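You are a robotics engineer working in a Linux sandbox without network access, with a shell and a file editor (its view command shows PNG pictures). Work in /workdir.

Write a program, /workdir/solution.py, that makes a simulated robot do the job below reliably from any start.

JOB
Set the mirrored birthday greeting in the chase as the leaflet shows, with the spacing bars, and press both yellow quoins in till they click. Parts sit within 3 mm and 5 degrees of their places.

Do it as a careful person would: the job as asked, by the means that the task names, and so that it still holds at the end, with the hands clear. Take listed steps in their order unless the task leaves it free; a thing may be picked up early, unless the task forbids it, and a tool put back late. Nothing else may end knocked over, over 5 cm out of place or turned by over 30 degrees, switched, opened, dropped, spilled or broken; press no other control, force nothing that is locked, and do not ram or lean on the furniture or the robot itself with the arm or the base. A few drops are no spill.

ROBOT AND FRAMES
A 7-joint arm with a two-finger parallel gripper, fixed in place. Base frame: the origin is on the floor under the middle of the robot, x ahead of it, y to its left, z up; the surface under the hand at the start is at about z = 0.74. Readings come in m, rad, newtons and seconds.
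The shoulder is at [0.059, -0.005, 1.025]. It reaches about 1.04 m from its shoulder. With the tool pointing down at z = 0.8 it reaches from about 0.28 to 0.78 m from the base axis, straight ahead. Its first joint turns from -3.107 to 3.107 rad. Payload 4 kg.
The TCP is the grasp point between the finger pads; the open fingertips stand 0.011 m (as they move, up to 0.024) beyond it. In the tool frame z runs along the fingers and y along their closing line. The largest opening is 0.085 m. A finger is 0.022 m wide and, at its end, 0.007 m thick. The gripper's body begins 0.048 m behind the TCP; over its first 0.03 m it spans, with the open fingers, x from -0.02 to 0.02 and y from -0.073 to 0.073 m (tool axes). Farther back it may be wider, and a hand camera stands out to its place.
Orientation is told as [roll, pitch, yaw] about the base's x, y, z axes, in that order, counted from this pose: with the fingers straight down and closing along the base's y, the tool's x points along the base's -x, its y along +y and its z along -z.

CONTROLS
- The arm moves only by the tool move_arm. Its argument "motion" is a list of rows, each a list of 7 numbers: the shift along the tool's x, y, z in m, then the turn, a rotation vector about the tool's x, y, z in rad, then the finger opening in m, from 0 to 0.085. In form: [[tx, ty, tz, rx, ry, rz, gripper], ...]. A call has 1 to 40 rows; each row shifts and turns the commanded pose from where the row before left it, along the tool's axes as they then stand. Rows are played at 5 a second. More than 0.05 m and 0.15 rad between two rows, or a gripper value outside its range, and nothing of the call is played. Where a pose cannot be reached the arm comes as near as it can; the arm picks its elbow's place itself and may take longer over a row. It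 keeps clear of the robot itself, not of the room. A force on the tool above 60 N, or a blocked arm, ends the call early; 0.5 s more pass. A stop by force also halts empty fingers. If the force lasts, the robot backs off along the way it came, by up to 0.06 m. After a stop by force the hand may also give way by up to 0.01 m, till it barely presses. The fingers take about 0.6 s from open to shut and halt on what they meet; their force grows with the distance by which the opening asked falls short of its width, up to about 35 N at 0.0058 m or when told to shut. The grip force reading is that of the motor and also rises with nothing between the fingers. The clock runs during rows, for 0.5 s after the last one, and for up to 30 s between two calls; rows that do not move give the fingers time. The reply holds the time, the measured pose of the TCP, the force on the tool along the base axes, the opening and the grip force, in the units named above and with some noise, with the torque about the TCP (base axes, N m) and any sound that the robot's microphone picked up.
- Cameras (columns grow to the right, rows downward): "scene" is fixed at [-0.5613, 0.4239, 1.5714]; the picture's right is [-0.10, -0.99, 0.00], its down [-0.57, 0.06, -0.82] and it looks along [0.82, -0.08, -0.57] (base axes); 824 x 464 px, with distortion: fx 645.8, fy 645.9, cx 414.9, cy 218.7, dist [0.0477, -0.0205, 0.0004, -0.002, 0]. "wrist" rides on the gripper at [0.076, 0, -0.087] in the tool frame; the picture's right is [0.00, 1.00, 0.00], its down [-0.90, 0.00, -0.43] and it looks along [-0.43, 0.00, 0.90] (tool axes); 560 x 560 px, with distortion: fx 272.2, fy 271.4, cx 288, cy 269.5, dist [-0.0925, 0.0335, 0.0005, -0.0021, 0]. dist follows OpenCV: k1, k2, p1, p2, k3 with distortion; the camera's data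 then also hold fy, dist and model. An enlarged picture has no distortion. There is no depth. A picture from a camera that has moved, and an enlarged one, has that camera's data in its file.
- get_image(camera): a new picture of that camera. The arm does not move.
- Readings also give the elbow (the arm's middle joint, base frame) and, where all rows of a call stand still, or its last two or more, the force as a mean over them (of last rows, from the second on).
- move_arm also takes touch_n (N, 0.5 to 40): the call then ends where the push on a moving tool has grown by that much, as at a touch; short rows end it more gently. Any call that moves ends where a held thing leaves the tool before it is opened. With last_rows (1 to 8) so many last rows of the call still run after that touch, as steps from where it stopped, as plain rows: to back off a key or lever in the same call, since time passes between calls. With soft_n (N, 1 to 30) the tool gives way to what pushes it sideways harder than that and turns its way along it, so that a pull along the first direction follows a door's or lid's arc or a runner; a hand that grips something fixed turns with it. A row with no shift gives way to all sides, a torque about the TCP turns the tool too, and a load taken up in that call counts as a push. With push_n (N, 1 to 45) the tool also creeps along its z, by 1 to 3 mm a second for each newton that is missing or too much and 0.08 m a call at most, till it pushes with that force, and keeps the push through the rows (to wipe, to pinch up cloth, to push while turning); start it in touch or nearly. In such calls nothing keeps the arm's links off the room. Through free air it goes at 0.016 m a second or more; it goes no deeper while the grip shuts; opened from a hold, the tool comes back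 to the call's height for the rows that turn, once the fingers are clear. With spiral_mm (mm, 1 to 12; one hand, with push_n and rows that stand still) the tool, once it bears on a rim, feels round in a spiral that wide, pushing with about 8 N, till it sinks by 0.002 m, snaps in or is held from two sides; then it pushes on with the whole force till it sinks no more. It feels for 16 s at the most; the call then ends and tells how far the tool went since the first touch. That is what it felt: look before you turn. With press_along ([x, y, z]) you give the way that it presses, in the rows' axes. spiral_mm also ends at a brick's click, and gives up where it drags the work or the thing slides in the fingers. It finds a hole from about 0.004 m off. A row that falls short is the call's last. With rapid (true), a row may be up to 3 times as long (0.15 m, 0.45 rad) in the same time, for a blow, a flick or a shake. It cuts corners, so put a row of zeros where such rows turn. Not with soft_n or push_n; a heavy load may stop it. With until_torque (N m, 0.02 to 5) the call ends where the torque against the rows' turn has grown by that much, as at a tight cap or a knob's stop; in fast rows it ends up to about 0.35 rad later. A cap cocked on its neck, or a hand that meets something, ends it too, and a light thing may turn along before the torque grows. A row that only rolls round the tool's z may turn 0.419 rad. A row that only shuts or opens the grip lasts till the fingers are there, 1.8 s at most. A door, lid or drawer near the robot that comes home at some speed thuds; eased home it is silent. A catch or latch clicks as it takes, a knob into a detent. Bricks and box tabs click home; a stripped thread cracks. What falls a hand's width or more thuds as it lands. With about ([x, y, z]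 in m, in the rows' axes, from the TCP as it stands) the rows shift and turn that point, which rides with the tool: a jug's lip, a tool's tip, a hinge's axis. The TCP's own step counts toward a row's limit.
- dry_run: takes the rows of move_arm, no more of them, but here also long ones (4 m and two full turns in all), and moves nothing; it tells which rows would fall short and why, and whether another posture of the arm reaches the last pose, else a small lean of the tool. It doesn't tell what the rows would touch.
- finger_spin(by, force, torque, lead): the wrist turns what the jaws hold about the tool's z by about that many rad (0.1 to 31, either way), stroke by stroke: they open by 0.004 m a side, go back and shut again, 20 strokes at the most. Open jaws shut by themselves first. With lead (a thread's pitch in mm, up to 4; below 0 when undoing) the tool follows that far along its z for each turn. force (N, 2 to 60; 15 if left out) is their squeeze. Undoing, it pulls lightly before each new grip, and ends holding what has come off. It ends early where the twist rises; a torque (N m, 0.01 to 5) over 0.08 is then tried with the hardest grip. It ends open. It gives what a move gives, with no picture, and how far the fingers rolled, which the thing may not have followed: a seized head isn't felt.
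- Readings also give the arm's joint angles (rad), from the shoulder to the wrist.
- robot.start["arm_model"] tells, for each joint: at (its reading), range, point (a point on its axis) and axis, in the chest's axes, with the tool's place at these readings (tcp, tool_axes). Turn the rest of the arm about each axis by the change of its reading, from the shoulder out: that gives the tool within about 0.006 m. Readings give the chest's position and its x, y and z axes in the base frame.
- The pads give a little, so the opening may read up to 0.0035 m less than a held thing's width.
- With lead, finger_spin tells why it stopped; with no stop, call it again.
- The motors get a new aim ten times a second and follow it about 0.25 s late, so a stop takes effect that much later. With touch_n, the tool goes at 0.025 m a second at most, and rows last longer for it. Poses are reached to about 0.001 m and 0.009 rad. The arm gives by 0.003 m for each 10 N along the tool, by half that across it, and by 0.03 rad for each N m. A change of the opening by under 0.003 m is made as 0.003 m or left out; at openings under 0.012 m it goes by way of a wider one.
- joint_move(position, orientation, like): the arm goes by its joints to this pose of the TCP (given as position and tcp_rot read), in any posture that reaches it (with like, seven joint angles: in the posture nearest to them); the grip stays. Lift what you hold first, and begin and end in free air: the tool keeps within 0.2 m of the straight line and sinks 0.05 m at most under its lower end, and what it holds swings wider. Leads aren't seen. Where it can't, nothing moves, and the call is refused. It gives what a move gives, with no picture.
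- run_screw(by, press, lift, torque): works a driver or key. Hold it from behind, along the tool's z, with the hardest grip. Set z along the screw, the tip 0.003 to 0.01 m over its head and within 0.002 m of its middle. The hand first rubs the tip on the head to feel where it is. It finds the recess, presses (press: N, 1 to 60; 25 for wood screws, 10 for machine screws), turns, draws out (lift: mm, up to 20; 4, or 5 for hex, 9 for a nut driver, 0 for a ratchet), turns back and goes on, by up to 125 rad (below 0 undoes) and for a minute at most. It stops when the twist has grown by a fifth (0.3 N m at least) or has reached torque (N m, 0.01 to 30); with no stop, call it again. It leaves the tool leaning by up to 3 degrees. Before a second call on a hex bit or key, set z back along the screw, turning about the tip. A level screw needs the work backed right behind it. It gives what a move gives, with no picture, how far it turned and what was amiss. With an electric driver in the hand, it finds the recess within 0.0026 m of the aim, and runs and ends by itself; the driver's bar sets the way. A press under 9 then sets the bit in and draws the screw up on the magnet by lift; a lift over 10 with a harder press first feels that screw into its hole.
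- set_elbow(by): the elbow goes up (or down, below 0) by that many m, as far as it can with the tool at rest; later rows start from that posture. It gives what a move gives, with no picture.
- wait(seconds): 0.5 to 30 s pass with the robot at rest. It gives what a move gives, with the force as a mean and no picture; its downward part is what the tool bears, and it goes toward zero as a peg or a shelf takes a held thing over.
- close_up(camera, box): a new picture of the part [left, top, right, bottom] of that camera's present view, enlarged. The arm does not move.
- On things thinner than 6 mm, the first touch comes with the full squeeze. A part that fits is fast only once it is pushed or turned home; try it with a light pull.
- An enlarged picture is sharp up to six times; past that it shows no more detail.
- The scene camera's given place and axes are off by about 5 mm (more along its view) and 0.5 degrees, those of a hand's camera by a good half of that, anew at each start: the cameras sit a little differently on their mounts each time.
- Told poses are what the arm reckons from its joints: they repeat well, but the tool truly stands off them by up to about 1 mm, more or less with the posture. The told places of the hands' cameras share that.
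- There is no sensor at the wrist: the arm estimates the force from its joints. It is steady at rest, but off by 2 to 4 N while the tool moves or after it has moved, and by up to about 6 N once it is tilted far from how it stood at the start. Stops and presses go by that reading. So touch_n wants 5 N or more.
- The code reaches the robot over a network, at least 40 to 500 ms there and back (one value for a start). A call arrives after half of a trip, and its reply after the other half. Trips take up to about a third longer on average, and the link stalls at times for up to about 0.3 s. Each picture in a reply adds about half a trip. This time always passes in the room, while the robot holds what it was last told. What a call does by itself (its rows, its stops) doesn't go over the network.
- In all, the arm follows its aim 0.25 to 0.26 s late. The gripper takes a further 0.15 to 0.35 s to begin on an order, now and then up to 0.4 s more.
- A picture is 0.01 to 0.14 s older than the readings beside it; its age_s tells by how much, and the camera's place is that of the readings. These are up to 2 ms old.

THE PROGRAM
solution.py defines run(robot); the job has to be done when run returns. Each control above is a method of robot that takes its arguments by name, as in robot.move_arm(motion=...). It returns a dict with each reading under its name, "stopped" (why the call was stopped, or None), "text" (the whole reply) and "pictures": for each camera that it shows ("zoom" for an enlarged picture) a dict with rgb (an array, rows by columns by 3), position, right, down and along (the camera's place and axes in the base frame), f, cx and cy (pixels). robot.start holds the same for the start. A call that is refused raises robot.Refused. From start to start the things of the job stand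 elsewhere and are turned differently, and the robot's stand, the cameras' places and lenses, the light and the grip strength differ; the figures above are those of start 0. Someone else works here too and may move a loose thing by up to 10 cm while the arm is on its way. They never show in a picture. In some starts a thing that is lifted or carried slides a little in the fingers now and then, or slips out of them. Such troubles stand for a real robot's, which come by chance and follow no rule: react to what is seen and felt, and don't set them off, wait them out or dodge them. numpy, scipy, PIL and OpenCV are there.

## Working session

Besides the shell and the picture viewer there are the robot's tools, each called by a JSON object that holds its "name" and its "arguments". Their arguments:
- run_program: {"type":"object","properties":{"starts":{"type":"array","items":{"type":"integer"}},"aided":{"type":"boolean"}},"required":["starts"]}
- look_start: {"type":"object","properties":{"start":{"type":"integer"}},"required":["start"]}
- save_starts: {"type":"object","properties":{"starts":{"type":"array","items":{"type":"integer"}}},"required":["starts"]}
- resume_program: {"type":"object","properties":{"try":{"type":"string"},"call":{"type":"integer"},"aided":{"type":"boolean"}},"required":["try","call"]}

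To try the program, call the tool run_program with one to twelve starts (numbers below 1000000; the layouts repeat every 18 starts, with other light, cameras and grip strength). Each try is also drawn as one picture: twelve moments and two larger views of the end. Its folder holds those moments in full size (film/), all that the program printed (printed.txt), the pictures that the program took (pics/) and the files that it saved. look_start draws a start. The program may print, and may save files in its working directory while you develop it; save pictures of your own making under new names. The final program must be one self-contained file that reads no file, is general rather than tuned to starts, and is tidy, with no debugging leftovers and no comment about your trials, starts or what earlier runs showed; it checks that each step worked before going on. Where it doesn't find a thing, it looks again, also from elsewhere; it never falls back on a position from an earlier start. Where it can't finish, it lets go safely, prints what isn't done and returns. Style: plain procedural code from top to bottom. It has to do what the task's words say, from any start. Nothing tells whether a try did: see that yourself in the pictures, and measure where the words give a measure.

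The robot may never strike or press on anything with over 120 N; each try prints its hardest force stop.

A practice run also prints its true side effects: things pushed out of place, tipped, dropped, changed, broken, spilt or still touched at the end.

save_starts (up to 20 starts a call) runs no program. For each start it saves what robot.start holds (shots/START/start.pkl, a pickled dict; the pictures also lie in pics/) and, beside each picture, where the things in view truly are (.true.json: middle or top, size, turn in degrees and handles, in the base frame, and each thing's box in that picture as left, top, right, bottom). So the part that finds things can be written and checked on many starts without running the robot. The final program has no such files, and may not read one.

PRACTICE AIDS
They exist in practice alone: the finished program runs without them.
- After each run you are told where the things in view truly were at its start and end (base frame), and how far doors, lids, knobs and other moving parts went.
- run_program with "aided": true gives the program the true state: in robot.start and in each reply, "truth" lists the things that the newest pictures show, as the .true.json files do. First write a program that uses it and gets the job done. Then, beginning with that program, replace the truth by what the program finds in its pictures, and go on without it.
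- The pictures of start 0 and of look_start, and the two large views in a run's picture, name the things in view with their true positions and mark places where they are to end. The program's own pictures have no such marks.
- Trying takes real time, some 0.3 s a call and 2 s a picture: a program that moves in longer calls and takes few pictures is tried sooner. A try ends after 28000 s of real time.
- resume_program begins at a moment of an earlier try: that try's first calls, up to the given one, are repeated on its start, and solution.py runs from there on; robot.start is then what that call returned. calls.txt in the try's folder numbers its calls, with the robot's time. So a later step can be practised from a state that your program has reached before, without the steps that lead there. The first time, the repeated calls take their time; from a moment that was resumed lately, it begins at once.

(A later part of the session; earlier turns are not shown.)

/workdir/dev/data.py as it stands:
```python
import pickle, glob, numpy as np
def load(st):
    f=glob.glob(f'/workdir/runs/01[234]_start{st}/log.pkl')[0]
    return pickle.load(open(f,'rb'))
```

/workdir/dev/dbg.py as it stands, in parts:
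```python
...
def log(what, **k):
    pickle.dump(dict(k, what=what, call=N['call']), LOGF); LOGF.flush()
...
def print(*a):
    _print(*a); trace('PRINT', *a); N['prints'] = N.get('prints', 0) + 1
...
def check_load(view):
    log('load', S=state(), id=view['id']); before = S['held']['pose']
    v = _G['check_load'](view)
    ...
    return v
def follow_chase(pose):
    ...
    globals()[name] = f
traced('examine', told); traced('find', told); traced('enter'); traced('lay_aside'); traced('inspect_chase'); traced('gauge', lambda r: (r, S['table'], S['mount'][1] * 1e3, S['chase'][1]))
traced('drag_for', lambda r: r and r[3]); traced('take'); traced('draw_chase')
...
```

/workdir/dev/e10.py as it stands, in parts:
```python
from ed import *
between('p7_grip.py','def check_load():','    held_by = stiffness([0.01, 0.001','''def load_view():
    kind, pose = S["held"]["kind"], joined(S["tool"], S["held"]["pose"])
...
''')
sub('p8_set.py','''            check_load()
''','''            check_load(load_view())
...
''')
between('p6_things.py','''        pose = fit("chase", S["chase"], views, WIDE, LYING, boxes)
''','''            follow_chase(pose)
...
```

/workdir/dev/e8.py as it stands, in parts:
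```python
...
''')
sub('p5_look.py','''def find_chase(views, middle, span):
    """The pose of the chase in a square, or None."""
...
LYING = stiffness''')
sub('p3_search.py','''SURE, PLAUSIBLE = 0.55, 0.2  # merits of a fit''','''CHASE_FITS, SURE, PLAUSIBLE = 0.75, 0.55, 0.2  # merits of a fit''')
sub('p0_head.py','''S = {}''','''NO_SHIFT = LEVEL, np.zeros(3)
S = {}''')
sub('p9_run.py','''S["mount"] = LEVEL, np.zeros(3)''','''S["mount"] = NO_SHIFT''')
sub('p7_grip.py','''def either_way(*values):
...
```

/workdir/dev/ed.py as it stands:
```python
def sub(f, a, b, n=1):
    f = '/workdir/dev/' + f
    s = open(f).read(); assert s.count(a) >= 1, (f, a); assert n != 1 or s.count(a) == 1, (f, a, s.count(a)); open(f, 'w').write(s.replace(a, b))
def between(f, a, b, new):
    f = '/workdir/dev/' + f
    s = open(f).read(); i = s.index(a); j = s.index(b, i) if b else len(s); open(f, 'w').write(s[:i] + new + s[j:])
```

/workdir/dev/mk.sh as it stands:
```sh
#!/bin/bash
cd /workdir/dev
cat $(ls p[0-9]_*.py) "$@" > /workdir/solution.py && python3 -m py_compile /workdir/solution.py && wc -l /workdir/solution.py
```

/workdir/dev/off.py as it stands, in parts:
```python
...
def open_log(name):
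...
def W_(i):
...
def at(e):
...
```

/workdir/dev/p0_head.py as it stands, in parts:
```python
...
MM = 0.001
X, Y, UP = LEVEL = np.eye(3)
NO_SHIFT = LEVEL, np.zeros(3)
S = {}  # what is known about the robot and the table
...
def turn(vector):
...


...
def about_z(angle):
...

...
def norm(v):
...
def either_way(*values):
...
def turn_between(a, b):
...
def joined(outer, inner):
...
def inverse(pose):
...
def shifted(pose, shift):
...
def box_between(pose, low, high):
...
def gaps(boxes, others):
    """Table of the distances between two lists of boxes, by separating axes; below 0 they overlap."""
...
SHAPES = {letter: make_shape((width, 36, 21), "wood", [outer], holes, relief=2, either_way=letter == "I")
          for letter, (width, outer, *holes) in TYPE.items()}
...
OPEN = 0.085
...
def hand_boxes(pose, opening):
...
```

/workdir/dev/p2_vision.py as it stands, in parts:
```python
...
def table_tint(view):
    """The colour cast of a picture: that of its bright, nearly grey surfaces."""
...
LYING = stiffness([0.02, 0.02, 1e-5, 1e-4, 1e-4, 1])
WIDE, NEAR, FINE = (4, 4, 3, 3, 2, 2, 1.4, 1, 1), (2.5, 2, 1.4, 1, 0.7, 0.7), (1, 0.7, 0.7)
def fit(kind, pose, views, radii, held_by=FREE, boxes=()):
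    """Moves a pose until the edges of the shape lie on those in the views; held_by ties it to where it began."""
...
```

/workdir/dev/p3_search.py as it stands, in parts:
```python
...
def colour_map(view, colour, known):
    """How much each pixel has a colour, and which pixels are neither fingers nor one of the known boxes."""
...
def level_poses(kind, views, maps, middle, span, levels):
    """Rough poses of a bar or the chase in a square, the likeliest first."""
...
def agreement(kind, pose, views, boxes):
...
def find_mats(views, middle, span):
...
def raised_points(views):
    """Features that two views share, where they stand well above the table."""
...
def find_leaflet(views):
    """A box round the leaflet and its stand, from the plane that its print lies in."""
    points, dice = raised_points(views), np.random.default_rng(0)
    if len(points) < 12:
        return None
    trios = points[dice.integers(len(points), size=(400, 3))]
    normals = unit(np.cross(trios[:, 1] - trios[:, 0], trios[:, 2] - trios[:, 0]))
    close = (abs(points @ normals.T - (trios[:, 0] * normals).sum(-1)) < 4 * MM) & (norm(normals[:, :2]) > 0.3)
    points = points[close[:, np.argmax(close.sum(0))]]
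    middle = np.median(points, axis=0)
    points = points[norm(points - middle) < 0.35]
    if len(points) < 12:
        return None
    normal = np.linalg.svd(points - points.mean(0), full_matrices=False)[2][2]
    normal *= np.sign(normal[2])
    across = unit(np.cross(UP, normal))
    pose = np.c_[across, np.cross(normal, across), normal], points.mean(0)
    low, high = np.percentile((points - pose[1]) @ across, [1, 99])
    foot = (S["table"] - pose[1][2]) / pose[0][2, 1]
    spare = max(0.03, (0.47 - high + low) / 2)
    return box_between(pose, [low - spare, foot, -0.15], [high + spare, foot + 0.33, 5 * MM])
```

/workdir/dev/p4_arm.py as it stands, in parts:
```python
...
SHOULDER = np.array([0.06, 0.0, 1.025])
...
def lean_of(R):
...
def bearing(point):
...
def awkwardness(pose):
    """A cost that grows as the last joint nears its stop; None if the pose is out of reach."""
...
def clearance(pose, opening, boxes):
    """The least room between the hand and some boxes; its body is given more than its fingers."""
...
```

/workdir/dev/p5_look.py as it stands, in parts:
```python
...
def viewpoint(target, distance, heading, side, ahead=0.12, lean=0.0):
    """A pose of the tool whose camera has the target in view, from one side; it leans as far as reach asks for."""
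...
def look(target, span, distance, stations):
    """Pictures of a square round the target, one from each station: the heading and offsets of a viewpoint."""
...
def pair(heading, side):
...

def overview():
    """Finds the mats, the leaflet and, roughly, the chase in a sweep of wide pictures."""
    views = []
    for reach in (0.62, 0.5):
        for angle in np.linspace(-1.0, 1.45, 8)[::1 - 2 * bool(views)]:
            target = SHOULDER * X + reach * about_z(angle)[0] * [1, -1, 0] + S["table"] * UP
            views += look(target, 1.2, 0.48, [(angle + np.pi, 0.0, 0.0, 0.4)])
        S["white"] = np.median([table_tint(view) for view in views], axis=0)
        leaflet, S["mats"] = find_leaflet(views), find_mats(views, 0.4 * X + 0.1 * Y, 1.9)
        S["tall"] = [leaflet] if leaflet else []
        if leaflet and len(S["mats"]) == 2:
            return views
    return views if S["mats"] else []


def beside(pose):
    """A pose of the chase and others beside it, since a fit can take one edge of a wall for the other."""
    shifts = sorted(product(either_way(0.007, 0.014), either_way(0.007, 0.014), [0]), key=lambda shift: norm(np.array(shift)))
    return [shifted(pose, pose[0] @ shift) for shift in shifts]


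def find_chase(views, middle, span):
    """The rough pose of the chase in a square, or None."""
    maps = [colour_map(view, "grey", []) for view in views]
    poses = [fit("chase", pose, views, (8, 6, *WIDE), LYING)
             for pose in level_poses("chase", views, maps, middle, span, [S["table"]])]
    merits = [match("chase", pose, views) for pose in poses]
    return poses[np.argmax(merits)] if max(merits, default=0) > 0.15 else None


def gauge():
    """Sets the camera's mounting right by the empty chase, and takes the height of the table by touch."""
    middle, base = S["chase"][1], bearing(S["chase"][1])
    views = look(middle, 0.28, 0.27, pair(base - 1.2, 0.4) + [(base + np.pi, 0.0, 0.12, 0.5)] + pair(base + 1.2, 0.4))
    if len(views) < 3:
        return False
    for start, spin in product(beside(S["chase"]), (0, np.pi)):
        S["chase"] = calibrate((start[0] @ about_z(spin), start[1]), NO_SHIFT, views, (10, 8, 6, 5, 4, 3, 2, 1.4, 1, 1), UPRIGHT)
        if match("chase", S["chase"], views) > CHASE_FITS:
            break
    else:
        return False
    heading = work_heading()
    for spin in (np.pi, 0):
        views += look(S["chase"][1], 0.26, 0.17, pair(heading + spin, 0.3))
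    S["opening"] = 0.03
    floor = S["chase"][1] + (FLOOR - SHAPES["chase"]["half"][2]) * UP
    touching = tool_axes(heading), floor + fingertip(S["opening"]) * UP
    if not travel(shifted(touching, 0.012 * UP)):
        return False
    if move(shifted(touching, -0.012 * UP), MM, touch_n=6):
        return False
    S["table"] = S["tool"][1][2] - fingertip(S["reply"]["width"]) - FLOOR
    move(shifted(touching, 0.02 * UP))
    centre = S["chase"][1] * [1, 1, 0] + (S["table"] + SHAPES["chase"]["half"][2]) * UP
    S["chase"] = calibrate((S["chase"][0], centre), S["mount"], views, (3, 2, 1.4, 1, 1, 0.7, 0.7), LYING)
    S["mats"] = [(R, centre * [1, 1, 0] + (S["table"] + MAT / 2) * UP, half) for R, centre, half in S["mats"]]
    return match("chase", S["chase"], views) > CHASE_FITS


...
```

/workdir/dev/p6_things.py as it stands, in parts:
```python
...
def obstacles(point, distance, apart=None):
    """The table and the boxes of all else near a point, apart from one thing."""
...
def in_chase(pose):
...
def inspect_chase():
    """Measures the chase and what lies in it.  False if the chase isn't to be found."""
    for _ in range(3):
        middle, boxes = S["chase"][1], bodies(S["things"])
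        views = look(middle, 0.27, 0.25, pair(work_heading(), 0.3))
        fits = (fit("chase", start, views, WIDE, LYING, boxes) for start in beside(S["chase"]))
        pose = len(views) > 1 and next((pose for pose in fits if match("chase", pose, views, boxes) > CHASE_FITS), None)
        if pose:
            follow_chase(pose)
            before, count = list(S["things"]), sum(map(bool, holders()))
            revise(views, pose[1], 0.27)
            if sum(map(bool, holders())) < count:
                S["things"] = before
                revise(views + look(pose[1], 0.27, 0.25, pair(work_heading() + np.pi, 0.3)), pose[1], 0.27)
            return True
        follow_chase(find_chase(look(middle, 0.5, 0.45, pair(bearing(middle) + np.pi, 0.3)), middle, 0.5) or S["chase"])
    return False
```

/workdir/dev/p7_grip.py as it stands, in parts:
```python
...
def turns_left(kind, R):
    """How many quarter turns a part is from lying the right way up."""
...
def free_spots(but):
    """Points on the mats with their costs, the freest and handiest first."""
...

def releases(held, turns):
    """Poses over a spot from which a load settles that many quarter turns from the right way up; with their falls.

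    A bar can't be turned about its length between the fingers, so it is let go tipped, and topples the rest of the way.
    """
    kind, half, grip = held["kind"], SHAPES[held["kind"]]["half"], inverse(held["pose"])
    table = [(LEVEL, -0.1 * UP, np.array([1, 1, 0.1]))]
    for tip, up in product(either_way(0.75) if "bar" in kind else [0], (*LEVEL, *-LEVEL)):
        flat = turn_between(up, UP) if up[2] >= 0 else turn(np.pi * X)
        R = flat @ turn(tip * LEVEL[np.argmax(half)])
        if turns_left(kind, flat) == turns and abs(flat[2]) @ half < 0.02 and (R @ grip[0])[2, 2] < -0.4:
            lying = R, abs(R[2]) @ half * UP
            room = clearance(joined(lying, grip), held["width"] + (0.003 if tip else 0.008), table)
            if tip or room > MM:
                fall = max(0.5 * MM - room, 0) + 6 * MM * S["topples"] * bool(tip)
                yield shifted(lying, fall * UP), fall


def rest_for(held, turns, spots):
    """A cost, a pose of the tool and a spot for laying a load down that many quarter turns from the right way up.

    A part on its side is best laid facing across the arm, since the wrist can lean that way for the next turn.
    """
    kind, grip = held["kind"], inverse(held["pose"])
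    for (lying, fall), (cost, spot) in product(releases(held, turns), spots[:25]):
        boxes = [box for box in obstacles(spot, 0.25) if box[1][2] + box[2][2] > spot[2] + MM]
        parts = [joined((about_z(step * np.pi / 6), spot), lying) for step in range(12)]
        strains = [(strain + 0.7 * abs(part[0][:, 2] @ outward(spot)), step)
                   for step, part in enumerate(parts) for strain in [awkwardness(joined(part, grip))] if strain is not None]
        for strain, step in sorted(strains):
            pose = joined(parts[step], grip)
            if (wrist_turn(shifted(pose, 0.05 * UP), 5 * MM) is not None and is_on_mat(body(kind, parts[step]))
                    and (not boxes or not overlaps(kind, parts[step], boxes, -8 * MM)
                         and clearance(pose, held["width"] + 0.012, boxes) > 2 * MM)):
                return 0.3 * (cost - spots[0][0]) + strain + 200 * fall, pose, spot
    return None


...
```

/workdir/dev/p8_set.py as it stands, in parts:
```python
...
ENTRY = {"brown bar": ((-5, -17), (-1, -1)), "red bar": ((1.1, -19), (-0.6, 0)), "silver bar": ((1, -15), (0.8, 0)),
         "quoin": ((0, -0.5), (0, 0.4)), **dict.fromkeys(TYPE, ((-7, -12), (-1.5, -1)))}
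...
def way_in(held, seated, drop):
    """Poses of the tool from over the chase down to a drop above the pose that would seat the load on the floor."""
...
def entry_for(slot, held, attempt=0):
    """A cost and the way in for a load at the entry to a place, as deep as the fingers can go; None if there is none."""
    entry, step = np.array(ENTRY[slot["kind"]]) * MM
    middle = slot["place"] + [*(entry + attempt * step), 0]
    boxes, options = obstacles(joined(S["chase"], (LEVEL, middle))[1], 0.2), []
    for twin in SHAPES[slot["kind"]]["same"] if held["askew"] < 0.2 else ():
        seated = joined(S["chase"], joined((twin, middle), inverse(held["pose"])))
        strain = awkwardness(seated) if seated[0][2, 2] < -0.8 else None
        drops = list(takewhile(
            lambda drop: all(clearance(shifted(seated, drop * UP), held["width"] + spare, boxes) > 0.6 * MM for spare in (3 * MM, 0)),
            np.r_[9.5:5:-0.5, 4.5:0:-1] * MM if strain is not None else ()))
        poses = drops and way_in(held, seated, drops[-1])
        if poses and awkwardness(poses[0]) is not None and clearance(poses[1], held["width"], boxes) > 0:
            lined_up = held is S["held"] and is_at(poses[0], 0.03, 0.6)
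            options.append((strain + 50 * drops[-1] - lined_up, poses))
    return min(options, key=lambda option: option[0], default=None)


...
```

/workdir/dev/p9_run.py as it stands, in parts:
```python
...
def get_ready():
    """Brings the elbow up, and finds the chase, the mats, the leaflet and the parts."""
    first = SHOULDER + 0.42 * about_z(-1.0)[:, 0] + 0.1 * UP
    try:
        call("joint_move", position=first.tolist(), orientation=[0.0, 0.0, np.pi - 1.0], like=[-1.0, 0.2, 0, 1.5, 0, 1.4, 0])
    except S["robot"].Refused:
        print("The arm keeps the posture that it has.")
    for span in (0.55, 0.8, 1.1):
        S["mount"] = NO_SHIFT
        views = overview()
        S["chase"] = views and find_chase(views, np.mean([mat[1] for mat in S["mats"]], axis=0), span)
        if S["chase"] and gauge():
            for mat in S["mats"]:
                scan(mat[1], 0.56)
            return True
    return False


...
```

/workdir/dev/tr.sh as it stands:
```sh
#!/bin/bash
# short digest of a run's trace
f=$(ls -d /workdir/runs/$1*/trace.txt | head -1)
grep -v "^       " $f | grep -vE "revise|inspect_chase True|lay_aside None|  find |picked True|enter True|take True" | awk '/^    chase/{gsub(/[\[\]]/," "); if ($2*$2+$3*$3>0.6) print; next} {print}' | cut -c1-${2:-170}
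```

View /workdir/v/a.png

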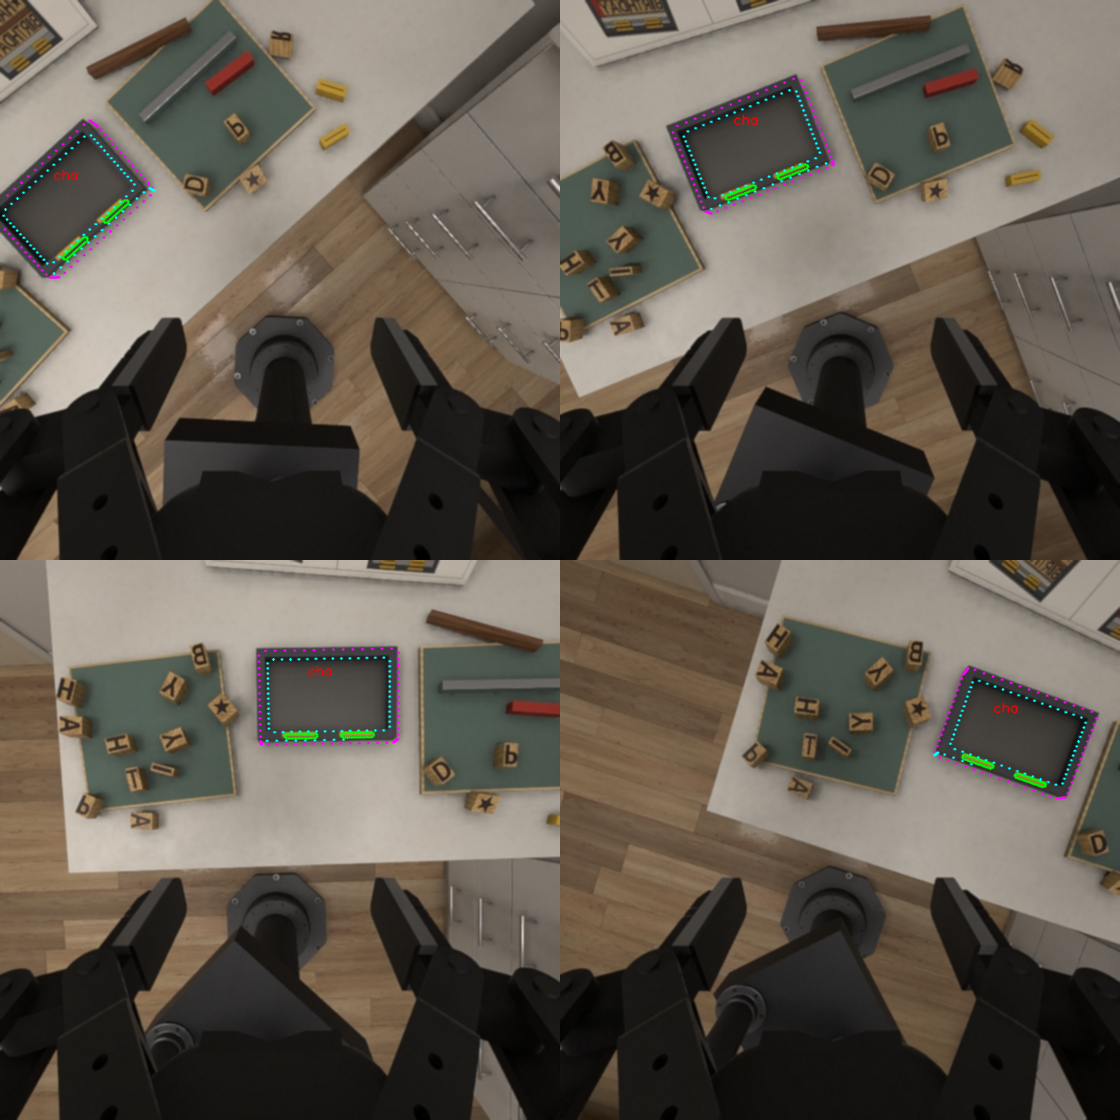

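```bash
cd /workdir/dev; cat > t29.py <<'EOF'
exec(open('/workdir/dev/off.py').read())
for run in sorted(glob.glob('/workdir/runs/02[2389]_*/log.pkl')):
    run=run.split('/')[-2]
    open_log(run); S['mount']=NO_SHIFT; S['table']=.74
    st=[e for e in EV if e['what']=='step']; C=st[0]['S']['chase'] if st else None
    V=[W_(i) for i in range(8)]
    pts=raised_points(V); L=find_leaflet(V)
    q=(pts-L[1])@L[0]; q=q[abs(q[:,2]-L[2][2]+.005)<.005]
    mid=np.mean([m[1] for m in S['mats']],axis=0)
    maps=[colour_map(v,'grey',[]) for v in V]; out=[]
    for p in level_poses('chase',V,maps,mid,.55,[.74]):
        f=fit('chase',p,V,(8,6,*WIDE),LYING); out.append((agreement('chase',f,V,[]),norm(f[1]-C[1]) if C else 0))
    out.sort(reverse=True)
    print(run,len(pts),len(q),'nz',round(L[0][2,2],2),'ptp',np.ptp(q,axis=0)[:2] if len(q) else 0,'half',L[2][0].round(3),'r',norm(L[1][:2]).round(2),'| best',np.array(out[0])*[1,1e3],'false',round(max([a for a,d in out if d>.04],default=0),3))
EOF
python3 t29.py
```

```text
022_start24 420 389 nz 0.49 ptp [0.35 0.12] half 0.235 r 0.87 | best [0.32 1.08] false 0.058
022_start25 547 497 nz 0.5 ptp [0.4  0.13] half 0.235 r 0.85 | best [0.44 1.42] false 0.227
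022_start33 536 501 nz 0.51 ptp [0.4  0.14] half 0.235 r 0.85 | best [0.42 4.46] false 0.138
023_start36 121 103 nz 0.51 ptp [0.25 0.06] half 0.235 r 0.95 | best [0.34 1.73] false 0.086
023_start39 289 248 nz 0.5 ptp [0.35 0.1 ] half 0.235 r 0.89 | best [0.61 2.43] false 0.234
023_start43 493 437 nz 0.5 ptp [0.4  0.15] half 0.235 r 0.84 | best [0.4  0.84] false 0
023_start47 242 226 nz 0.51 ptp [0.3  0.07] half 0.235 r 0.94 | best [0.43 4.82] false 0.195
028_start40 114 94 nz 0.51 ptp [0.15 0.05] half 0.235 r 0.95 | best [0.17 7.14] false 0.102
028_start54 127 88 nz 0.49 ptp [0.29 0.06] half 0.235 r 0.96 | best [0.28 4.38] false 0.004
028_start61 482 445 nz 0.49 ptp [0.41 0.13] half 0.235 r 0.86 | best [0.27 6.84] false 0.159
028_start65 274 255 nz 0.49 ptp [0.36 0.06] half 0.235 r 0.94 | best [0.36 0.  ] false 0
029_start71 148 110 nz 0.51 ptp [0.26 0.03] half 0.235 r 0.96 | best [0.43 3.7 ] false 0.213
029_start72 102 81 nz 0.49 ptp [0.23 0.05] half 0.235 r 0.96 | best [0.33 3.67] false 0.078
029_start76 67 55 nz 0.48 ptp [0.09 0.05] half 0.235 r 0.96 | best [0.38 5.2 ] false 0.136
029_start77 107 35 nz 0.95 ptp [0.11 0.04] half 0.235 r 0.69 | best [0.12 0.  ] false 0
029_start79 423 383 nz 0.51 ptp [0.4  0.14] half 0.235 r 0.84 | best [0.41 3.29] false 0
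029_start83 314 296 nz 0.5 ptp [0.3  0.08] half 0.235 r 0.92 | best [0.36 1.56] false 0.212
```

```bash
cd /workdir/dev; cat > e11.py <<'EOF'
from ed import *
between('p5_look.py','def overview():','def beside(','''def sweep(angles, reach, lean):
    """Wide pictures of the table at some bearings from the robot."""
    targets = [SHOULDER * X + reach * about_z(angle)[:, 0] + S["table"] * UP for angle in angles]
    return [view for angle, target in zip(angles, targets) for view in look(target, 1.2, 0.48, [(angle + np.pi, 0.0, 0.0, lean)])]


def overview(reach):
    """Finds the mats and the leaflet.  Gives the pictures of the table, or none if they show no mat."""
    views = sweep(np.linspace(-1.0, 1.45, 8), reach, 0.4)
    if not views:
        return []
    S["white"] = np.median([table_tint(view) for view in views], axis=0)
    S["mats"], S["tall"] = find_mats(views, 0.4 * X + 0.1 * Y, 1.9), find_leaflet(views) or S["tall"]
    if not S["mats"]:
        return []
    behind = sweep(bearing(between_mats()) + np.linspace(0.45, -0.45, 4), 0.88, 0.8)
    S["tall"] = find_leaflet(views + behind) or S["tall"]
    return views


def between_mats():
    return np.mean([mat[1] for mat in S["mats"]], axis=0)


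''')
between('p5_look.py','def find_chase(','def gauge(','''def find_chase(views, middle, span):
    """Rough poses that the chase may have in a square, the likeliest first."""
    maps = [colour_map(view, "grey", []) for view in views]
    poses = [fit("chase", pose, views, (8, 6, *WIDE), LYING)
             for pose in level_poses("chase", views, maps, middle, span, [S["table"]])]
    merits = np.array([agreement("chase", pose, views, []) for pose in poses])
    return [poses[index] for index in np.argsort(-merits) if merits[index] > max(0.04, 0.4 * merits.max())]


''')
sub('p5_look.py','''def gauge():
    """Sets the camera's mounting right by the empty chase, and takes the height of the table by touch."""
    middle, base = S["chase"][1], bearing(S["chase"][1])
''','''def gauge(rough):
    """Measures the empty chase, sets the camera's mounting right by it, and takes the height of the table by touch."""
    middle, base = rough[1], bearing(rough[1])
''')
sub('p5_look.py','''product(beside(S["chase"]), (0, np.pi))''','''product(beside(rough), (0, np.pi))''')
sub('p6_things.py','''        follow_chase(find_chase(look(middle, 0.5, 0.45, pair(bearing(middle) + np.pi, 0.3)), middle, 0.5) or S["chase"])
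''','''        for pose in find_chase(look(middle, 0.5, 0.45, pair(bearing(middle) + np.pi, 0.3)), middle, 0.5)[:1]:
            follow_chase(pose)
''')
between('p9_run.py','''    for span in (0.55''','''            for mat in S["mats"]:''','''    for reach, span in ((0.62, 0.55), (0.52, 0.8), (0.7, 1.1)):
        S["mount"] = NO_SHIFT
        views = overview(reach)
        if views and any(gauge(rough) for rough in find_chase(views, between_mats(), span)[:4]):
''')
sub('p3_search.py','''    """A box round the leaflet and its stand, from the plane that its print lies in."""''','''    """A list of one box round the leaflet and its stand, from the plane that its print lies in; empty if there is none."""''')
sub('p3_search.py','''    if len(points) < 12:
        return None
    trios''','''    if len(points) < 12:
        return []
    trios''')
sub('p3_search.py','''& (norm(normals[:, :2]) > 0.3)''','''& (abs(normals[:, 2]) < 0.8)''')
sub('p3_search.py','''    middle = np.median(points, axis=0)
    points = points[norm(points - middle) < 0.35]
    if len(points) < 12:
        return None
    normal = np.linalg.svd(points - points.mean(0), full_matrices=False)[2][2]
''','''    points = points[norm(points - np.median(points, axis=0)) < 0.35]
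    if len(points) < 12 or np.std(points[:, 2]) < 5 * MM:
        return []
    normal = np.linalg.svd(points - points.mean(0), full_matrices=False)[2][2]
''')
sub('p3_search.py','''    return box_between(pose, [low - spare, foot, -0.15], [high + spare, foot + 0.33, 5 * MM])''','''    return [box_between(pose, [low - spare, foot, -0.15], [high + spare, foot + 0.33, 5 * MM])]''')
between('p7_grip.py','def releases(','def rest_for(','''def releases(held, turns):
    """Poses over a spot from which a load settles that many quarter turns from the right way up; with their falls.

    A bar can't be turned about its length between the fingers, so it is let go tipped, and topples the rest of the
    way.  A block that has swivelled in the fingers may be let go on an edge.
    """
    kind, half, grip = held["kind"], SHAPES[held["kind"]]["half"], inverse(held["pose"])
    table, topples = [(LEVEL, -0.1 * UP, np.array([1, 1, 0.1]))], "bar" in kind
    tips = either_way(0.75) if topples else either_way(0.12, 0.24) if held is S["held"] else [0]
    for tip, up in product(tips, (*LEVEL, *-LEVEL)):
        flat = turn_between(up, UP) if up[2] >= 0 else turn(np.pi * X)
        R, toppling = flat @ turn(tip * (LEVEL[np.argmax(half)] if topples else grip[0][:, 1])), topples and tip != 0
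        if turns_left(kind, flat) == turns and abs(flat[2]) @ half < 0.02 and (R @ grip[0])[2, 2] < -0.4:
            lying = R, abs(R[2]) @ half * UP
            room = clearance(joined(lying, grip), held["width"] + (0.003 if toppling else 0.008), table)
            if toppling or room > MM:
                fall = max(0.5 * MM - room, 0) + 6 * MM * S["topples"] * toppling
                yield shifted(lying, fall * UP), fall


''')
sub('dbg.py',"S['mount'][1] * 1e3, S['chase'][1]))","S['mount'][1] * 1e3, S['chase'][1], [(b[1], b[0][:, 2], b[2][0]) for b in S['tall']]))")
EOF
python3 e11.py
cat > t30.py <<'EOF'
exec(open('/workdir/dev/off.py').read())
open_log('029_start83')
for e in [e for e in EV if e['what']=='load' and e['id'] in (104,113,120)]:
    at(e); check_load(W_(e['id'])); spots=free_spots([])
    for t in range(2):
        p=rest_for(S['held'],t,spots); print(e['id'],t,p and (round(p[0],2),np.degrees(norm(lean_of(p[1][0]))).round(), np.degrees(np.arccos(joined(p[1],S['held']['pose'])[0][2,2])).round()))
for run in ('029_start77','029_start76','028_start40'):
    open_log(run); S['mount']=NO_SHIFT; V=[W_(i) for i in range(8)]; L=find_leaflet(V); print(run,[(b[1],b[0][:,2],b[2]) for b in L])
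    C=find_chase(V,between_mats(),.55); print([c[1] for c in C])
    S['tall']=L; S['held']=None; S['opening']=OPEN
    for a in bearing(between_mats()) + np.linspace(0.45, -0.45, 4):
        p=viewpoint(SHOULDER*X+.88*about_z(a)[:,0]+.74*UP,.48,a+np.pi,0,0,.8); print(p and (p[1],np.degrees(norm(lean_of(p[0])))))
EOF
python3 t30.py
```

```text
104 0 (np.float64(0.03), np.float64(43.0), np.float64(7.0))
104 1 (np.float64(0.07), np.float64(40.0), np.float64(90.0))
113 0 (np.float64(0.03), np.float64(41.0), np.float64(7.0))
113 1 (np.float64(0.07), np.float64(42.0), np.float64(90.0))
120 0 (np.float64(0.03), np.float64(42.0), np.float64(7.0))
120 1 (np.float64(0.07), np.float64(41.0), np.float64(90.0))
029_start77 [(array([0.47, 0.5 , 0.73]), array([-0.05,  0.33,  0.94]), array([0.25, 0.17, 0.08]))]
[array([0.57, 0.37, 0.75]), array([0.57, 0.37, 0.75]), array([0.55, 0.39, 0.75]), array([0.55, 0.39, 0.75])]
(array([0.37, 0.61, 1.09]), np.float64(40.10704565915762))
(array([0.54, 0.49, 1.09]), np.float64(40.10704565915762))
(array([0.66, 0.33, 1.09]), np.float64(40.10704565915762))
(array([0.73, 0.13, 1.09]), np.float64(40.10704565915762))
029_start76 [(array([0.63, 0.48, 0.74]), array([0.28, 0.27, 0.92]), array([0.23, 0.17, 0.08]))]
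[array([0.57, 0.29, 0.75]), array([0.57, 0.29, 0.75]), array([0.57, 0.29, 0.75]), array([0.56, 0.3 , 0.75])]
(array([0.44, 0.57, 1.09]), np.float64(40.10704565915762))
(array([0.59, 0.44, 1.09]), np.float64(40.10704565915762))
(array([0.69, 0.26, 1.09]), np.float64(40.10704565915762))
(array([0.74, 0.06, 1.09]), np.float64(40.10704565915761))
028_start40 [(array([0.61, 0.57, 0.71]), array([0.05, 0.26, 0.97]), array([0.23, 0.17, 0.08]))]
[array([0.55, 0.27, 0.75]), array([0.55, 0.28, 0.75]), array([0.62, 0.29, 0.75]), array([0.62, 0.29, 0.75])]
(array([0.44, 0.57, 1.09]), np.float64(40.10704565915762))
(array([0.59, 0.43, 1.09]), np.float64(40.10704565915762))
(array([0.69, 0.26, 1.09]), np.float64(40.10704565915762))
(array([0.74, 0.06, 1.09]), np.float64(40.10704565915762))
```

```bash
cd /workdir/dev; for r in 72 79 76 71; do echo "== $r"; ./tr.sh 029_start$r 150 | grep -v "push_for (0, \|examine [A-Z*]:0.[6-9]\|  load .* True" | grep -B4 -A7 "PRINT The [^f]" | cut -c1-140; done | head -150
```

```text
== 72
  pick *:0.84 at(434.7,407.1,20.4) y-79.1 t0 lean 0 w 36 open 54 askew 0 tip [0.  0.  0.5]
STEP 1 call 79 slot 0 * *:0.88 in(76.3,27.7,6.5) y0.0 t0 [ -7.18 -11.92  -0.  ] cpu 15
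STEP 2 call 91 slot 1 H None None cpu 16
  pick H:0.85 at(305.1,550.7,20.4) y-32.4 t0 lean 0 w 36 open 54 askew 0 tip [0.  0.  0.5]
PRINT The grip on the letter H missed.
  picked False
  take False
STEP 3 call 104 slot 1 H None None cpu 17
  examine None
  pick H:0.82 at(365.4,620.7,20.3) y59.8 t0 lean 0 w 36 open 54 askew 0 tip [0.  0.  0.5]
STEP 4 call 131 slot 1 H H:0.82 in(48.3,27.5,6.5) y0.2 t0 [ -8.29 -12.18  -0.  ] cpu 20
STEP 5 call 144 slot 2 A None None cpu 21
--
STEP 42 call 767 slot 16 red bar red:0.92 in(-88.7,8.2,3.0) y179.6 t0 [ 0.65 -7.42 -0.  ] cpu 86
STEP 43 call 782 slot 17 silver bar None None cpu 89
  examine sil:0.88 at(771.1,117.2,15.6) y134.0 t0
  pick sil:0.88 at(771.1,117.2,15.6) y134.0 t0 lean 15 w 14 open 32 askew 0 tip [0. 0. 2.]
PRINT The silver bar slipped out of the fingers.
  enter False
STEP 44 call 798 slot 17 silver bar None None cpu 91
  examine sil:0.86 at(697.5,176.0,15.2) y157.0 t0
  pick sil:0.86 at(697.5,176.0,15.2) y157.0 t0 lean 0 w 14 open 32 askew 0 tip [ 0.  0. -1.]
PRINT The silver bar slipped out of the fingers.
  picked False
  take False
STEP 45 call 810 slot 17 silver bar None None cpu 93
  examine sil:0.84 at(697.6,175.3,15.4) y154.6 t0
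  pick sil:0.84 at(697.6,175.3,15.4) y154.6 t0 lean 0 w 14 open 32 askew 0 tip [ 0.  0. -1.]
STEP 46 call 829 slot 17 silver bar sil:1.02 in(0.8,-47.9,3.0) y-0.1 t0 [  0.76 -14.75  -0.01] cpu 95
  push_for None
== 79
STEP 16 call 331 slot 7 brown bar bro:0.62 in(4.0,-2.2,3.0) y-179.7 t0 [ -5.03 -18.3   -0.01] cpu 33
  push_for (0.055, array([-122.5 ,    8.6 ,    9.49]), array([ 8.3, -0. ,  0. ]), -90)
STEP 17 call 343 slot 8 B None None cpu 34
  pick B:0.79 at(567.3,98.4,20.0) y-50.9 t0 lean 0 w 36 open 54 askew 0 tip [0.  0.  0.5]
PRINT The grip on the letter B missed.
  picked False
  take False
STEP 18 call 356 slot 8 B None None cpu 35
  examine None
  pick B:0.80 at(568.0,196.4,20.6) y-50.1 t0 lean 0 w 36 open 54 askew 0 tip [0.  0.  0.5]
    chase  -0.9   0.18  0.03
    chase   0.9  -0.07  -0.04
--
STEP 52 call 854 slot 18 quoin quo:0.79 in(47.0,-47.9,5.2) y179.8 t4 [0.92 0.45 0.  ] cpu 89
STEP 53 call 862 slot 19 quoin None None cpu 90
  examine quo:0.83 at(420.3,-337.1,18.6) y109.1 t0
  pick quo:0.83 at(420.3,-337.1,18.6) y109.1 t0 lean 15 w 16 open 34 askew 0 tip [0. 0. 2.]
PRINT The quoin slipped out of the fingers.
  enter False
STEP 54 call 876 slot 19 quoin None None cpu 94
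  examine quo:0.74 at(386.1,-198.2,8.4) y142.0 t92
  pick quo:0.74 at(386.1,-198.2,8.4) y142.0 t92 lean 32 w 48 open 66 askew 0 tip [0. 3. 4.]
  enter False
STEP 55 call 912 slot 19 quoin None None cpu 97
  examine quo:0.90 at(507.2,-337.1,18.0) y150.2 t0
  pick quo:0.90 at(507.2,-337.1,18.0) y150.2 t0 lean 15 w 16 open 34 askew 0 tip [0. 0. 2.]
PRINT The quoin slipped out of the fingers.
  picked False
  take False
STEP 56 call 924 slot 19 quoin None None cpu 100
  examine quo:0.88 at(507.3,-337.9,18.4) y150.8 t0
  pick quo:0.88 at(507.3,-337.9,18.4) y150.8 t0 lean 15 w 16 open 34 askew 0 tip [0. 0. 2.]
    load 254 False shift [0. 0. 0.] turn [0. 0. 0.]
  enter False
== 76
  pick H:0.80 at(369.8,641.1,17.9) y170.1 t22 lean 19 w 24 open 42 askew 0 tip [0. 0. 4.]
  enter False
STEP 30 call 521 slot 12 H None None cpu 48
  pick H:0.77 at(361.1,469.6,20.2) y179.4 t1 lean 1 w 36 open 54 askew 0 tip [0.  0.  0.5]
PRINT The letter H slipped out of the fingers.
  enter False
STEP 31 call 535 slot 12 H None None cpu 49
  pick H:0.78 at(473.1,360.2,10.9) y-142.4 t0 lean 0 w 36 open 54 askew 0 tip [0.  0.  0.5]
STEP 32 call 553 slot 12 H H:0.95 in(2.1,-20.7,6.5) y0.1 t0 [ -7.37 -12.27  -0.01] cpu 51
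STEP 33 call 565 slot 12 H H:0.98 in(9.6,-11.7,6.5) y0.1 t0 [ 0.04 -3.36 -0.  ] cpu 51
STEP 34 call 574 slot 13 D None None cpu 52
  pick D:0.81 at(603.6,101.4,20.6) y116.6 t1 lean 1 w 36 open 54 askew 0 tip [0.  0.  0.5]
--
  drag_for None
  examine sil:0.83 at(803.9,86.3,15.5) y133.7 t0
  pick sil:0.83 at(803.9,86.3,15.5) y133.7 t0 lean 15 w 14 open 32 askew 0 tip [0. 0. 2.]
  enter False
PRINT The silver bar slipped out of the fingers.
STEP 46 call 747 slot 16 red bar red:1.05 in(-89.9,7.3,3.0) y179.8 t0 [-0.43 -8.35 -0.01] cpu 69
  push_for None
  drag_for None
  examine sil:0.73 at(431.0,380.9,14.5) y4.6 t4
  pick sil:0.73 at(431.0,380.9,14.5) y4.6 t4 lean 4 w 14 open 32 askew 0 tip [ 0.  0. -1.]
STEP 47 call 771 slot 16 red bar red:1.00 in(-89.9,7.2,3.0) y179.9 t0 [-0.36 -8.37 -0.01] cpu 72
  push_for None
--
  push_for (0.055, array([  0.1 , -83.65,   9.49]), array([ 0.  ,  9.55, -0.  ]), 0)
STEP 49 call 788 slot 18 quoin None None cpu 75
  examine quo:0.76 at(728.4,-144.0,9.3) y168.5 t1
  pick quo:0.76 at(728.4,-144.0,9.3) y168.5 t1 lean 1 w 16 open 34 askew 0 tip [ 0.   0.  -1.5]
PRINT The quoin slipped out of the fingers.
  picked False
  take False
STEP 50 call 800 slot 18 quoin None None cpu 76
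  examine quo:0.70 at(728.4,-141.1,9.2) y152.0 t0
  pick quo:0.70 at(728.4,-141.1,9.2) y152.0 t0 lean 0 w 16 open 34 askew 0 tip [ 0.   0.  -1.5]
STEP 51 call 823 slot 18 quoin None None cpu 81
  examine quo:0.76 in(46.0,-49.6,6.2) y0.0 t1
== 71
```

```bash
cd /workdir/dev; python3 - <<'EOF'
from ed import *
sub('p3_search.py','(abs(normals[:, 2]) < 0.8)','(norm(normals[:, :2]) > 0.6)')
EOF
python3 t30.py | grep 029_; awk '/^STEP 45/,/^STEP 46/' /workdir/runs/029_start76/trace.txt | cut -c1-150 | tail -24; awk '/^STEP 56/,/^STEP 58/' /workdir/runs/029_start79/trace.txt | cut -c1-150 | grep -v revise | head -60
```

```text
029_start77 [(array([0.55, 0.44, 0.82]), array([-0.66,  0.4 ,  0.64]), array([0.23, 0.17, 0.08]))]
029_start76 [(array([0.71, 0.65, 0.85]), array([-0.53, -0.7 ,  0.48]), array([0.23, 0.17, 0.08]))]
  examine sil:0.83 at(803.9,86.3,15.5) y133.7 t0
  find sil:0.83 at(803.9,86.3,15.5) y133.7 t0
  pick sil:0.83 at(803.9,86.3,15.5) y133.7 t0 lean 15 w 14 open 32 askew 0 tip [0. 0. 2.]
       735 move 9 t 1536.8 p [799.5  91.  801. ] F [0.3, 2.3, -0.1] w 0.0316 j [ 0.32 -0.98]  
       736 set_ 0 t 1537.8 p [799.8  91.  801.5] F [0.5, 2.3, -0.7] w 0.0316 j [ 0.32 -0.98]  
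       737 move 7 touch_n=7 t 1540.0 p [800.2  91.  781.5] F [1.2, 1.9, 0.3] w 0.0316 j [ 0.32 -0.99]  
       738 move 3 t 1541.7 p [800.2  91.  781.6] F [1.0, 2.0, 0.1] w 0.0139 j [ 0.32 -0.99]  
       739 move 6 t 1543.6 p [800.1  90.6 823.5] F [-0.2, 1.4, -2.2] w 0.0139 j [ 0.32 -0.98]  
  picked True
  take True
       740 move 19 t 1548.2 p [  7.6 -48.7  62.2] F [1.2, 1.8, -1.5] w 0.0139 j [-0.22  0.1 ]  
    load 186 True shift [ 3.22 -0.39 -0.79] turn [-0.01 -3.71 -0.34]
    chase [-0.04 -0.17] -0.01
  enter False
    load 187 True shift [-0.21 -0.01 -0.13] turn [-0.    0.16  0.04]
PRINT The silver bar slipped out of the fingers.
       743 move 29 t 1554.5 p [420.  420.6 837.6] F [2.2, 0.3, -0.3] w 0.0 j [-0.78  1.83] stopped in row 23: the held thing left the tool; the comman
  lay_aside None
       744 move 23 t 1560.6 p [591.3 200.7 913.4] F [1.5, 1.7, -0.3] w 0.0853 j [-0.25  0.3 ]  
       746 move 10 t 1563.7 p [484.2 306.5 913.6] F [0.3, 1.5, -1.7] w 0.0853 j [-0.26  0.03]  
    chase [0.14 0.2 ] 0.01
    revise [188, 189] 0.27 0.7s 21 > 21 *:1.08 in(-65.6,39.8,6.5) y0.1 t0 | Y:1.05 in(-37.6,39.9,6.5) y-0.4 t0 | red:1.05 in(-89.9,7.3,3.0) y179.8 t0 
  inspect_chase True
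STEP 46 call 747 slot 16 red bar red:1.05 in(-89.9,7.3,3.0) y179.8 t0 [-0.43 -8.35 -0.01] cpu 69
STEP 56 call 924 slot 19 quoin None None cpu 100
       925 move 17 t 1853.9 p [ 422.3 -381.7  862.1] F [2.4, -0.5, -0.4] w 0.0853 j [-0.    0.29]  
       927 move 10 t 1856.6 p [ 502.6 -240.5  861.6] F [3.3, -0.4, -1.7] w 0.0853 j [ 0.   -0.02]  
  examine quo:0.88 at(507.3,-337.9,18.4) y150.8 t0
  find quo:0.88 at(507.3,-337.9,18.4) y150.8 t0
  pick quo:0.88 at(507.3,-337.9,18.4) y150.8 t0 lean 15 w 16 open 34 askew 0 tip [0. 0. 2.]
       929 move 7 t 1860.2 p [ 513.5 -341.6  802.1] F [4.5, 0.3, 0.6] w 0.0336 j [0.03 0.12]  
       930 move 7 touch_n=7 t 1862.1 p [ 513.2 -340.8  782.8] F [3.7, -0.2, 1.0] w 0.0336 j [0.03 0.12]  
       931 move 3 t 1863.7 p [ 513.3 -340.9  783.2] F [3.8, -0.3, 1.4] w 0.016 j [0.03 0.12]  
       932 move 6 t 1865.5 p [ 513.6 -340.6  824.5] F [2.3, -0.7, -0.6] w 0.016 j [0.03 0.12]  
  picked True
  take True
       933 move 16 t 1869.3 p [-39.9 -57.9  57.5] F [5.1, -0.8, -0.1] w 0.016 j [-0.38 -0.35]  
    load 254 False shift [0. 0. 0.] turn [0. 0. 0.]
       935 move 15 t 1873.2 p [-39.8 -57.7  77.6] F [2.0, -0.8, -1.4] w 0.016 j [ 0.06 -0.42]  
    load 255 True shift [-0.82  1.07  0.82] turn [ 0.03  0.29 -0.11]
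    chase [-0.22  0.27] -0.02
  enter False
    load 256 True shift [-0.41  0.06  0.4 ] turn [ 0.02 -0.28 -0.04]
       938 move 12 t 1876.4 p [ 544.1 -278.5  813.3] F [1.9, 0.9, -1.5] w 0.016 j [0.07 0.03]  
       939 move 17 touch_n=6 t 1880.4 p [ 544.6 -278.1  783.3] F [1.9, -0.3, 3.3] w 0.016 j [0.07 0.03]  
       940 move 3 t 1882.0 p [ 544.7 -278.2  781.4] F [2.5, 0.2, -1.1] w 0.0279 j [0.07 0.03]  
       941 move 5 t 1883.5 p [ 545.  -278.   815.6] F [1.8, 0.6, -0.5] w 0.0279 j [0.07 0.03]  
  lay_aside None
       942 move 15 t 1887.1 p [415.6 -24.4 911.4] F [3.8, -0.3, -2.6] w 0.0853 j [ 0.34 -1.38]  
       944 move 10 t 1889.8 p [566.3 -27.1 912. ] F [2.7, -0.7, -0.1] w 0.0853 j [ 0.32 -1.36]  
    chase [-0.1  -0.22] 0.04
  inspect_chase True
STEP 57 call 945 slot 19 quoin None None cpu 103
       946 move 15 t 1894.4 p [ 450.7 -318.3  861.7] F [1.8, -0.5, -1.3] w 0.0853 j [0.07 0.19]  
       948 move 10 t 1897.0 p [106.1  42.8 112.4] F [1.4, -0.6, -0.4] w 0.0853 j [ 0.07 -0.13]  
  examine quo:0.88 at(538.4,-275.7,18.1) y149.6 t0
  find quo:0.88 at(538.4,-275.7,18.1) y149.6 t0
  pick quo:0.88 at(538.4,-275.7,18.1) y149.6 t0 lean 15 w 16 open 34 askew 0 tip [0. 0. 2.]
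       950 move 7 t 1900.5 p [ 544.1 -278.6  801.2] F [2.6, 0.9, -1.1] w 0.0344 j [0.07 0.04]  
       951 move 6 touch_n=7 t 1902.3 p [ 543.4 -278.3  783.1] F [2.5, 1.0, 1.3] w 0.0344 j [0.07 0.04]  
       952 move 3 t 1904.1 p [ 543.6 -278.4  783.4] F [2.7, 1.1, 1.5] w 0.016 j [0.07 0.04]  
       953 move 6 t 1905.8 p [ 543.3 -278.5  824.5] F [1.5, -1.1, -2.0] w 0.016 j [0.07 0.04]  
  picked True
  take True
       954 move 16 t 1909.6 p [-40.  -56.9  57.2] F [6.0, -1.2, 0.1] w 0.016 j [-0.32 -0.23]  
    load 261 False shift [0. 0. 0.] turn [0. 0. 0.]
       956 move 15 t 1913.5 p [-39.8 -56.1  76.8] F [5.8, -0.7, -1.1] w 0.016 j [ 0.13 -0.37]  
    load 262 True shift [-0.23  0.96  0.39] turn [ 0.01  0.32 -0.07]
    chase [0.02 0.23] -0.03
       958 move 15 t 1917.2 p [-39.2 -56.2  58. ] F [4.1, -2.2, -0.7] w 0.016 j [-0.28 -0.23]  
    load 263 False shift [0. 0. 0.] turn [0. 0. 0.]
    chase [-0.2  -0.03] -0.02
       960 move 1 t 1918.3 p [-39.1 -56.1  58.3] F [4.2, -2.1, -0.6] w 0.016 j [-0.28 -0.24]  
       961 move 22 touch_n=9 t 1923.2 p [-39.2 -48.2  37.8] F [4.1, -1.7, -1.3] w 0.016 j [ 0.18 -0.77]  
       962 move 3 t 1924.8 p [-39.2 -48.1  37.4] F [5.1, -1.5, -1.7] w 0.0189 j [ 0.18 -0.76]  
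       963 move 4 t 1926.2 p [-38.5 -47.8  66.5] F [3.5, 1.0, 0.9] w 0.0189 j [ 0.21 -0.81]  
  enter True
  lay_aside None
       964 move 9 t 1929.3 p [416.6 -23.9 912.6] F [2.9, 0.7, -1.1] w 0.0853 j [ 0.43 -1.34]  
       966 move 10 t 1932.0 p [566.7 -26.6 912.7] F [3.9, -1.4, -2.7] w 0.0853 j [ 0.4  -1.32]  
    chase [ 0.37 -0.15] 0.00
  inspect_chase True
STEP 58 call 967 slot 19 quoin quo:0.63 in(-46.0,-48.4,6.6) y-179.9 t4 [-0.06  0.12  1.45] cpu 106
```

```bash
cd /workdir/dev; cat > t31.py <<'EOF'
exec(open('/workdir/dev/off.py').read())
def why(slot,held):
    entry, step = np.array(ENTRY[slot["kind"]]) * MM
    middle = slot["place"] + [*entry, 0]
    boxes = obstacles(joined(S["chase"], (LEVEL, middle))[1], 0.2)
    for twin in SHAPES[slot["kind"]]["same"]:
        seated = joined(S["chase"], joined((twin, middle), inverse(held["pose"])))
        if seated[0][2,2]>-.8: continue
        g=gaps(hand_boxes(shifted(seated,9.5*MM*UP),held['width']+3*MM),boxes); i,j=np.unravel_index(g.argmin(),g.shape)
        poses=way_in(held,seated,9*MM)
        print(' lean',np.degrees(norm(lean_of(seated[0]))).round(),'awk',awkwardness(seated),awkwardness(poses[0]),'clear',np.array([clearance(shifted(seated,d*MM*UP),held['width']+3*MM,boxes)*1e3 for d in (9.5,8,6,3)]),i,in_chase(boxes[j][:2])[1]*1e3,boxes[j][2]*1e3,'apart',clearance(poses[1], held["width"], boxes)*1e3)
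for run,ids,k in (('029_start76',[186,187],17),('029_start79',[255,256],19)):
    open_log(run)
    for e in [e for e in EV if e['what']=='load' and e['id'] in ids]:
        at(e); print(e['id'],S['held']['pose'][1]*1e3,bool(entry_for(S['slots'][k],S['held']))); why(S['slots'][k],S['held'])
EOF
python3 t31.py
```

```text
186 [-0.51  0.   26.42] True
 lean 15.0 awk 0.3979783857137933 0.3913299280412728 clear [ 1.68  0.22 -1.78 -4.78] 2 [-15.26  -8.21   7.5 ] [12.5 18.  11.5] apart 5.630540441463565
 lean 15.0 awk 0.010692920504182635 0.012796544811007948 clear [ 1.7   0.22 -1.78 -4.78] 3 [ 9.5  -8.19  7.5 ] [12.  18.  11.5] apart 3.927684452486889
187 [ 2.71 -0.39 25.62] False
 lean 19.0 awk 0.40616361287657465 0.40149265841794085 clear [-0.77 -2.27 -4.27 -6.73] 1 [ -0.  -64.6   0. ] [112.5   7.   10. ] apart 3.4906319439100377
 lean 19.0 awk None None clear [-0.72 -2.22 -4.22 -6.  ] 0 [ -0.  -64.6   0. ] [112.5   7.   10. ] apart 2.9100572626376273
255 [ 0.51  0.   26.39] True
 lean 15.0 awk 0.027024374079737117 0.00023348177267675226 clear [ 1.55  1.55 -0.25 -3.25] 2 [-41.25  -8.48   7.48] [13.5 18.  11.5] apart 2.87218882959598
 lean 15.0 awk 0.028563796524137916 None clear [ 1.71  1.71 -0.25 -3.25] 3 [-67.79  -8.42   7.48] [13.  18.  11.5] apart 2.872200821917751
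256 [-0.31  1.07 27.2 ] False
 lean 15.0 awk 0.0269381055810624 0.0007578751736329233 clear [ 0.56  0.49  0.28 -2.72] 2 [-41.25  -8.48   7.48] [13.5 18.  11.5] apart 3.6910395741805107
 lean 15.0 awk 0.028108585230583703 None clear [ 2.76  2.25  0.25 -2.75] 3 [-67.79  -8.42   7.48] [13.  18.  11.5] apart 3.046105937063037
```

```bash
cd /workdir/dev; cat > e12.py <<'EOF'
from ed import *
sub('p5_look.py','''    S["mats"], S["tall"] = find_mats(views, 0.4 * X + 0.1 * Y, 1.9), find_leaflet(views) or S["tall"]
''','''    S["mats"] = find_mats(views, 0.4 * X + 0.1 * Y, 1.9)
''')
sub('p5_look.py','''    behind = sweep(bearing(between_mats()) + np.linspace(0.45, -0.45, 4), 0.88, 0.8)
    S["tall"] = find_leaflet(views + behind) or S["tall"]
''','''    S["tall"] = find_leaflet(views + sweep(bearing(between_mats()) + np.linspace(0.45, -0.45, 4), 0.88, 0.8))
''')
sub('p9_run.py','''        S["mount"] = NO_SHIFT
''','''        S["mount"], S["tall"] = NO_SHIFT, []
''')
sub('p8_set.py','''        drops = list(takewhile(
            lambda drop: all(clearance(shifted(seated, drop * UP), held''','''        centred = joined(seated, (LEVEL, held["pose"][1] * Y))
        drops = list(takewhile(
            lambda drop: all(clearance(shifted(centred, drop * UP), held''')
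EOF
python3 e12.py; ./mk.sh dbg.py
```

```text
1869 /workdir/solution.py
```

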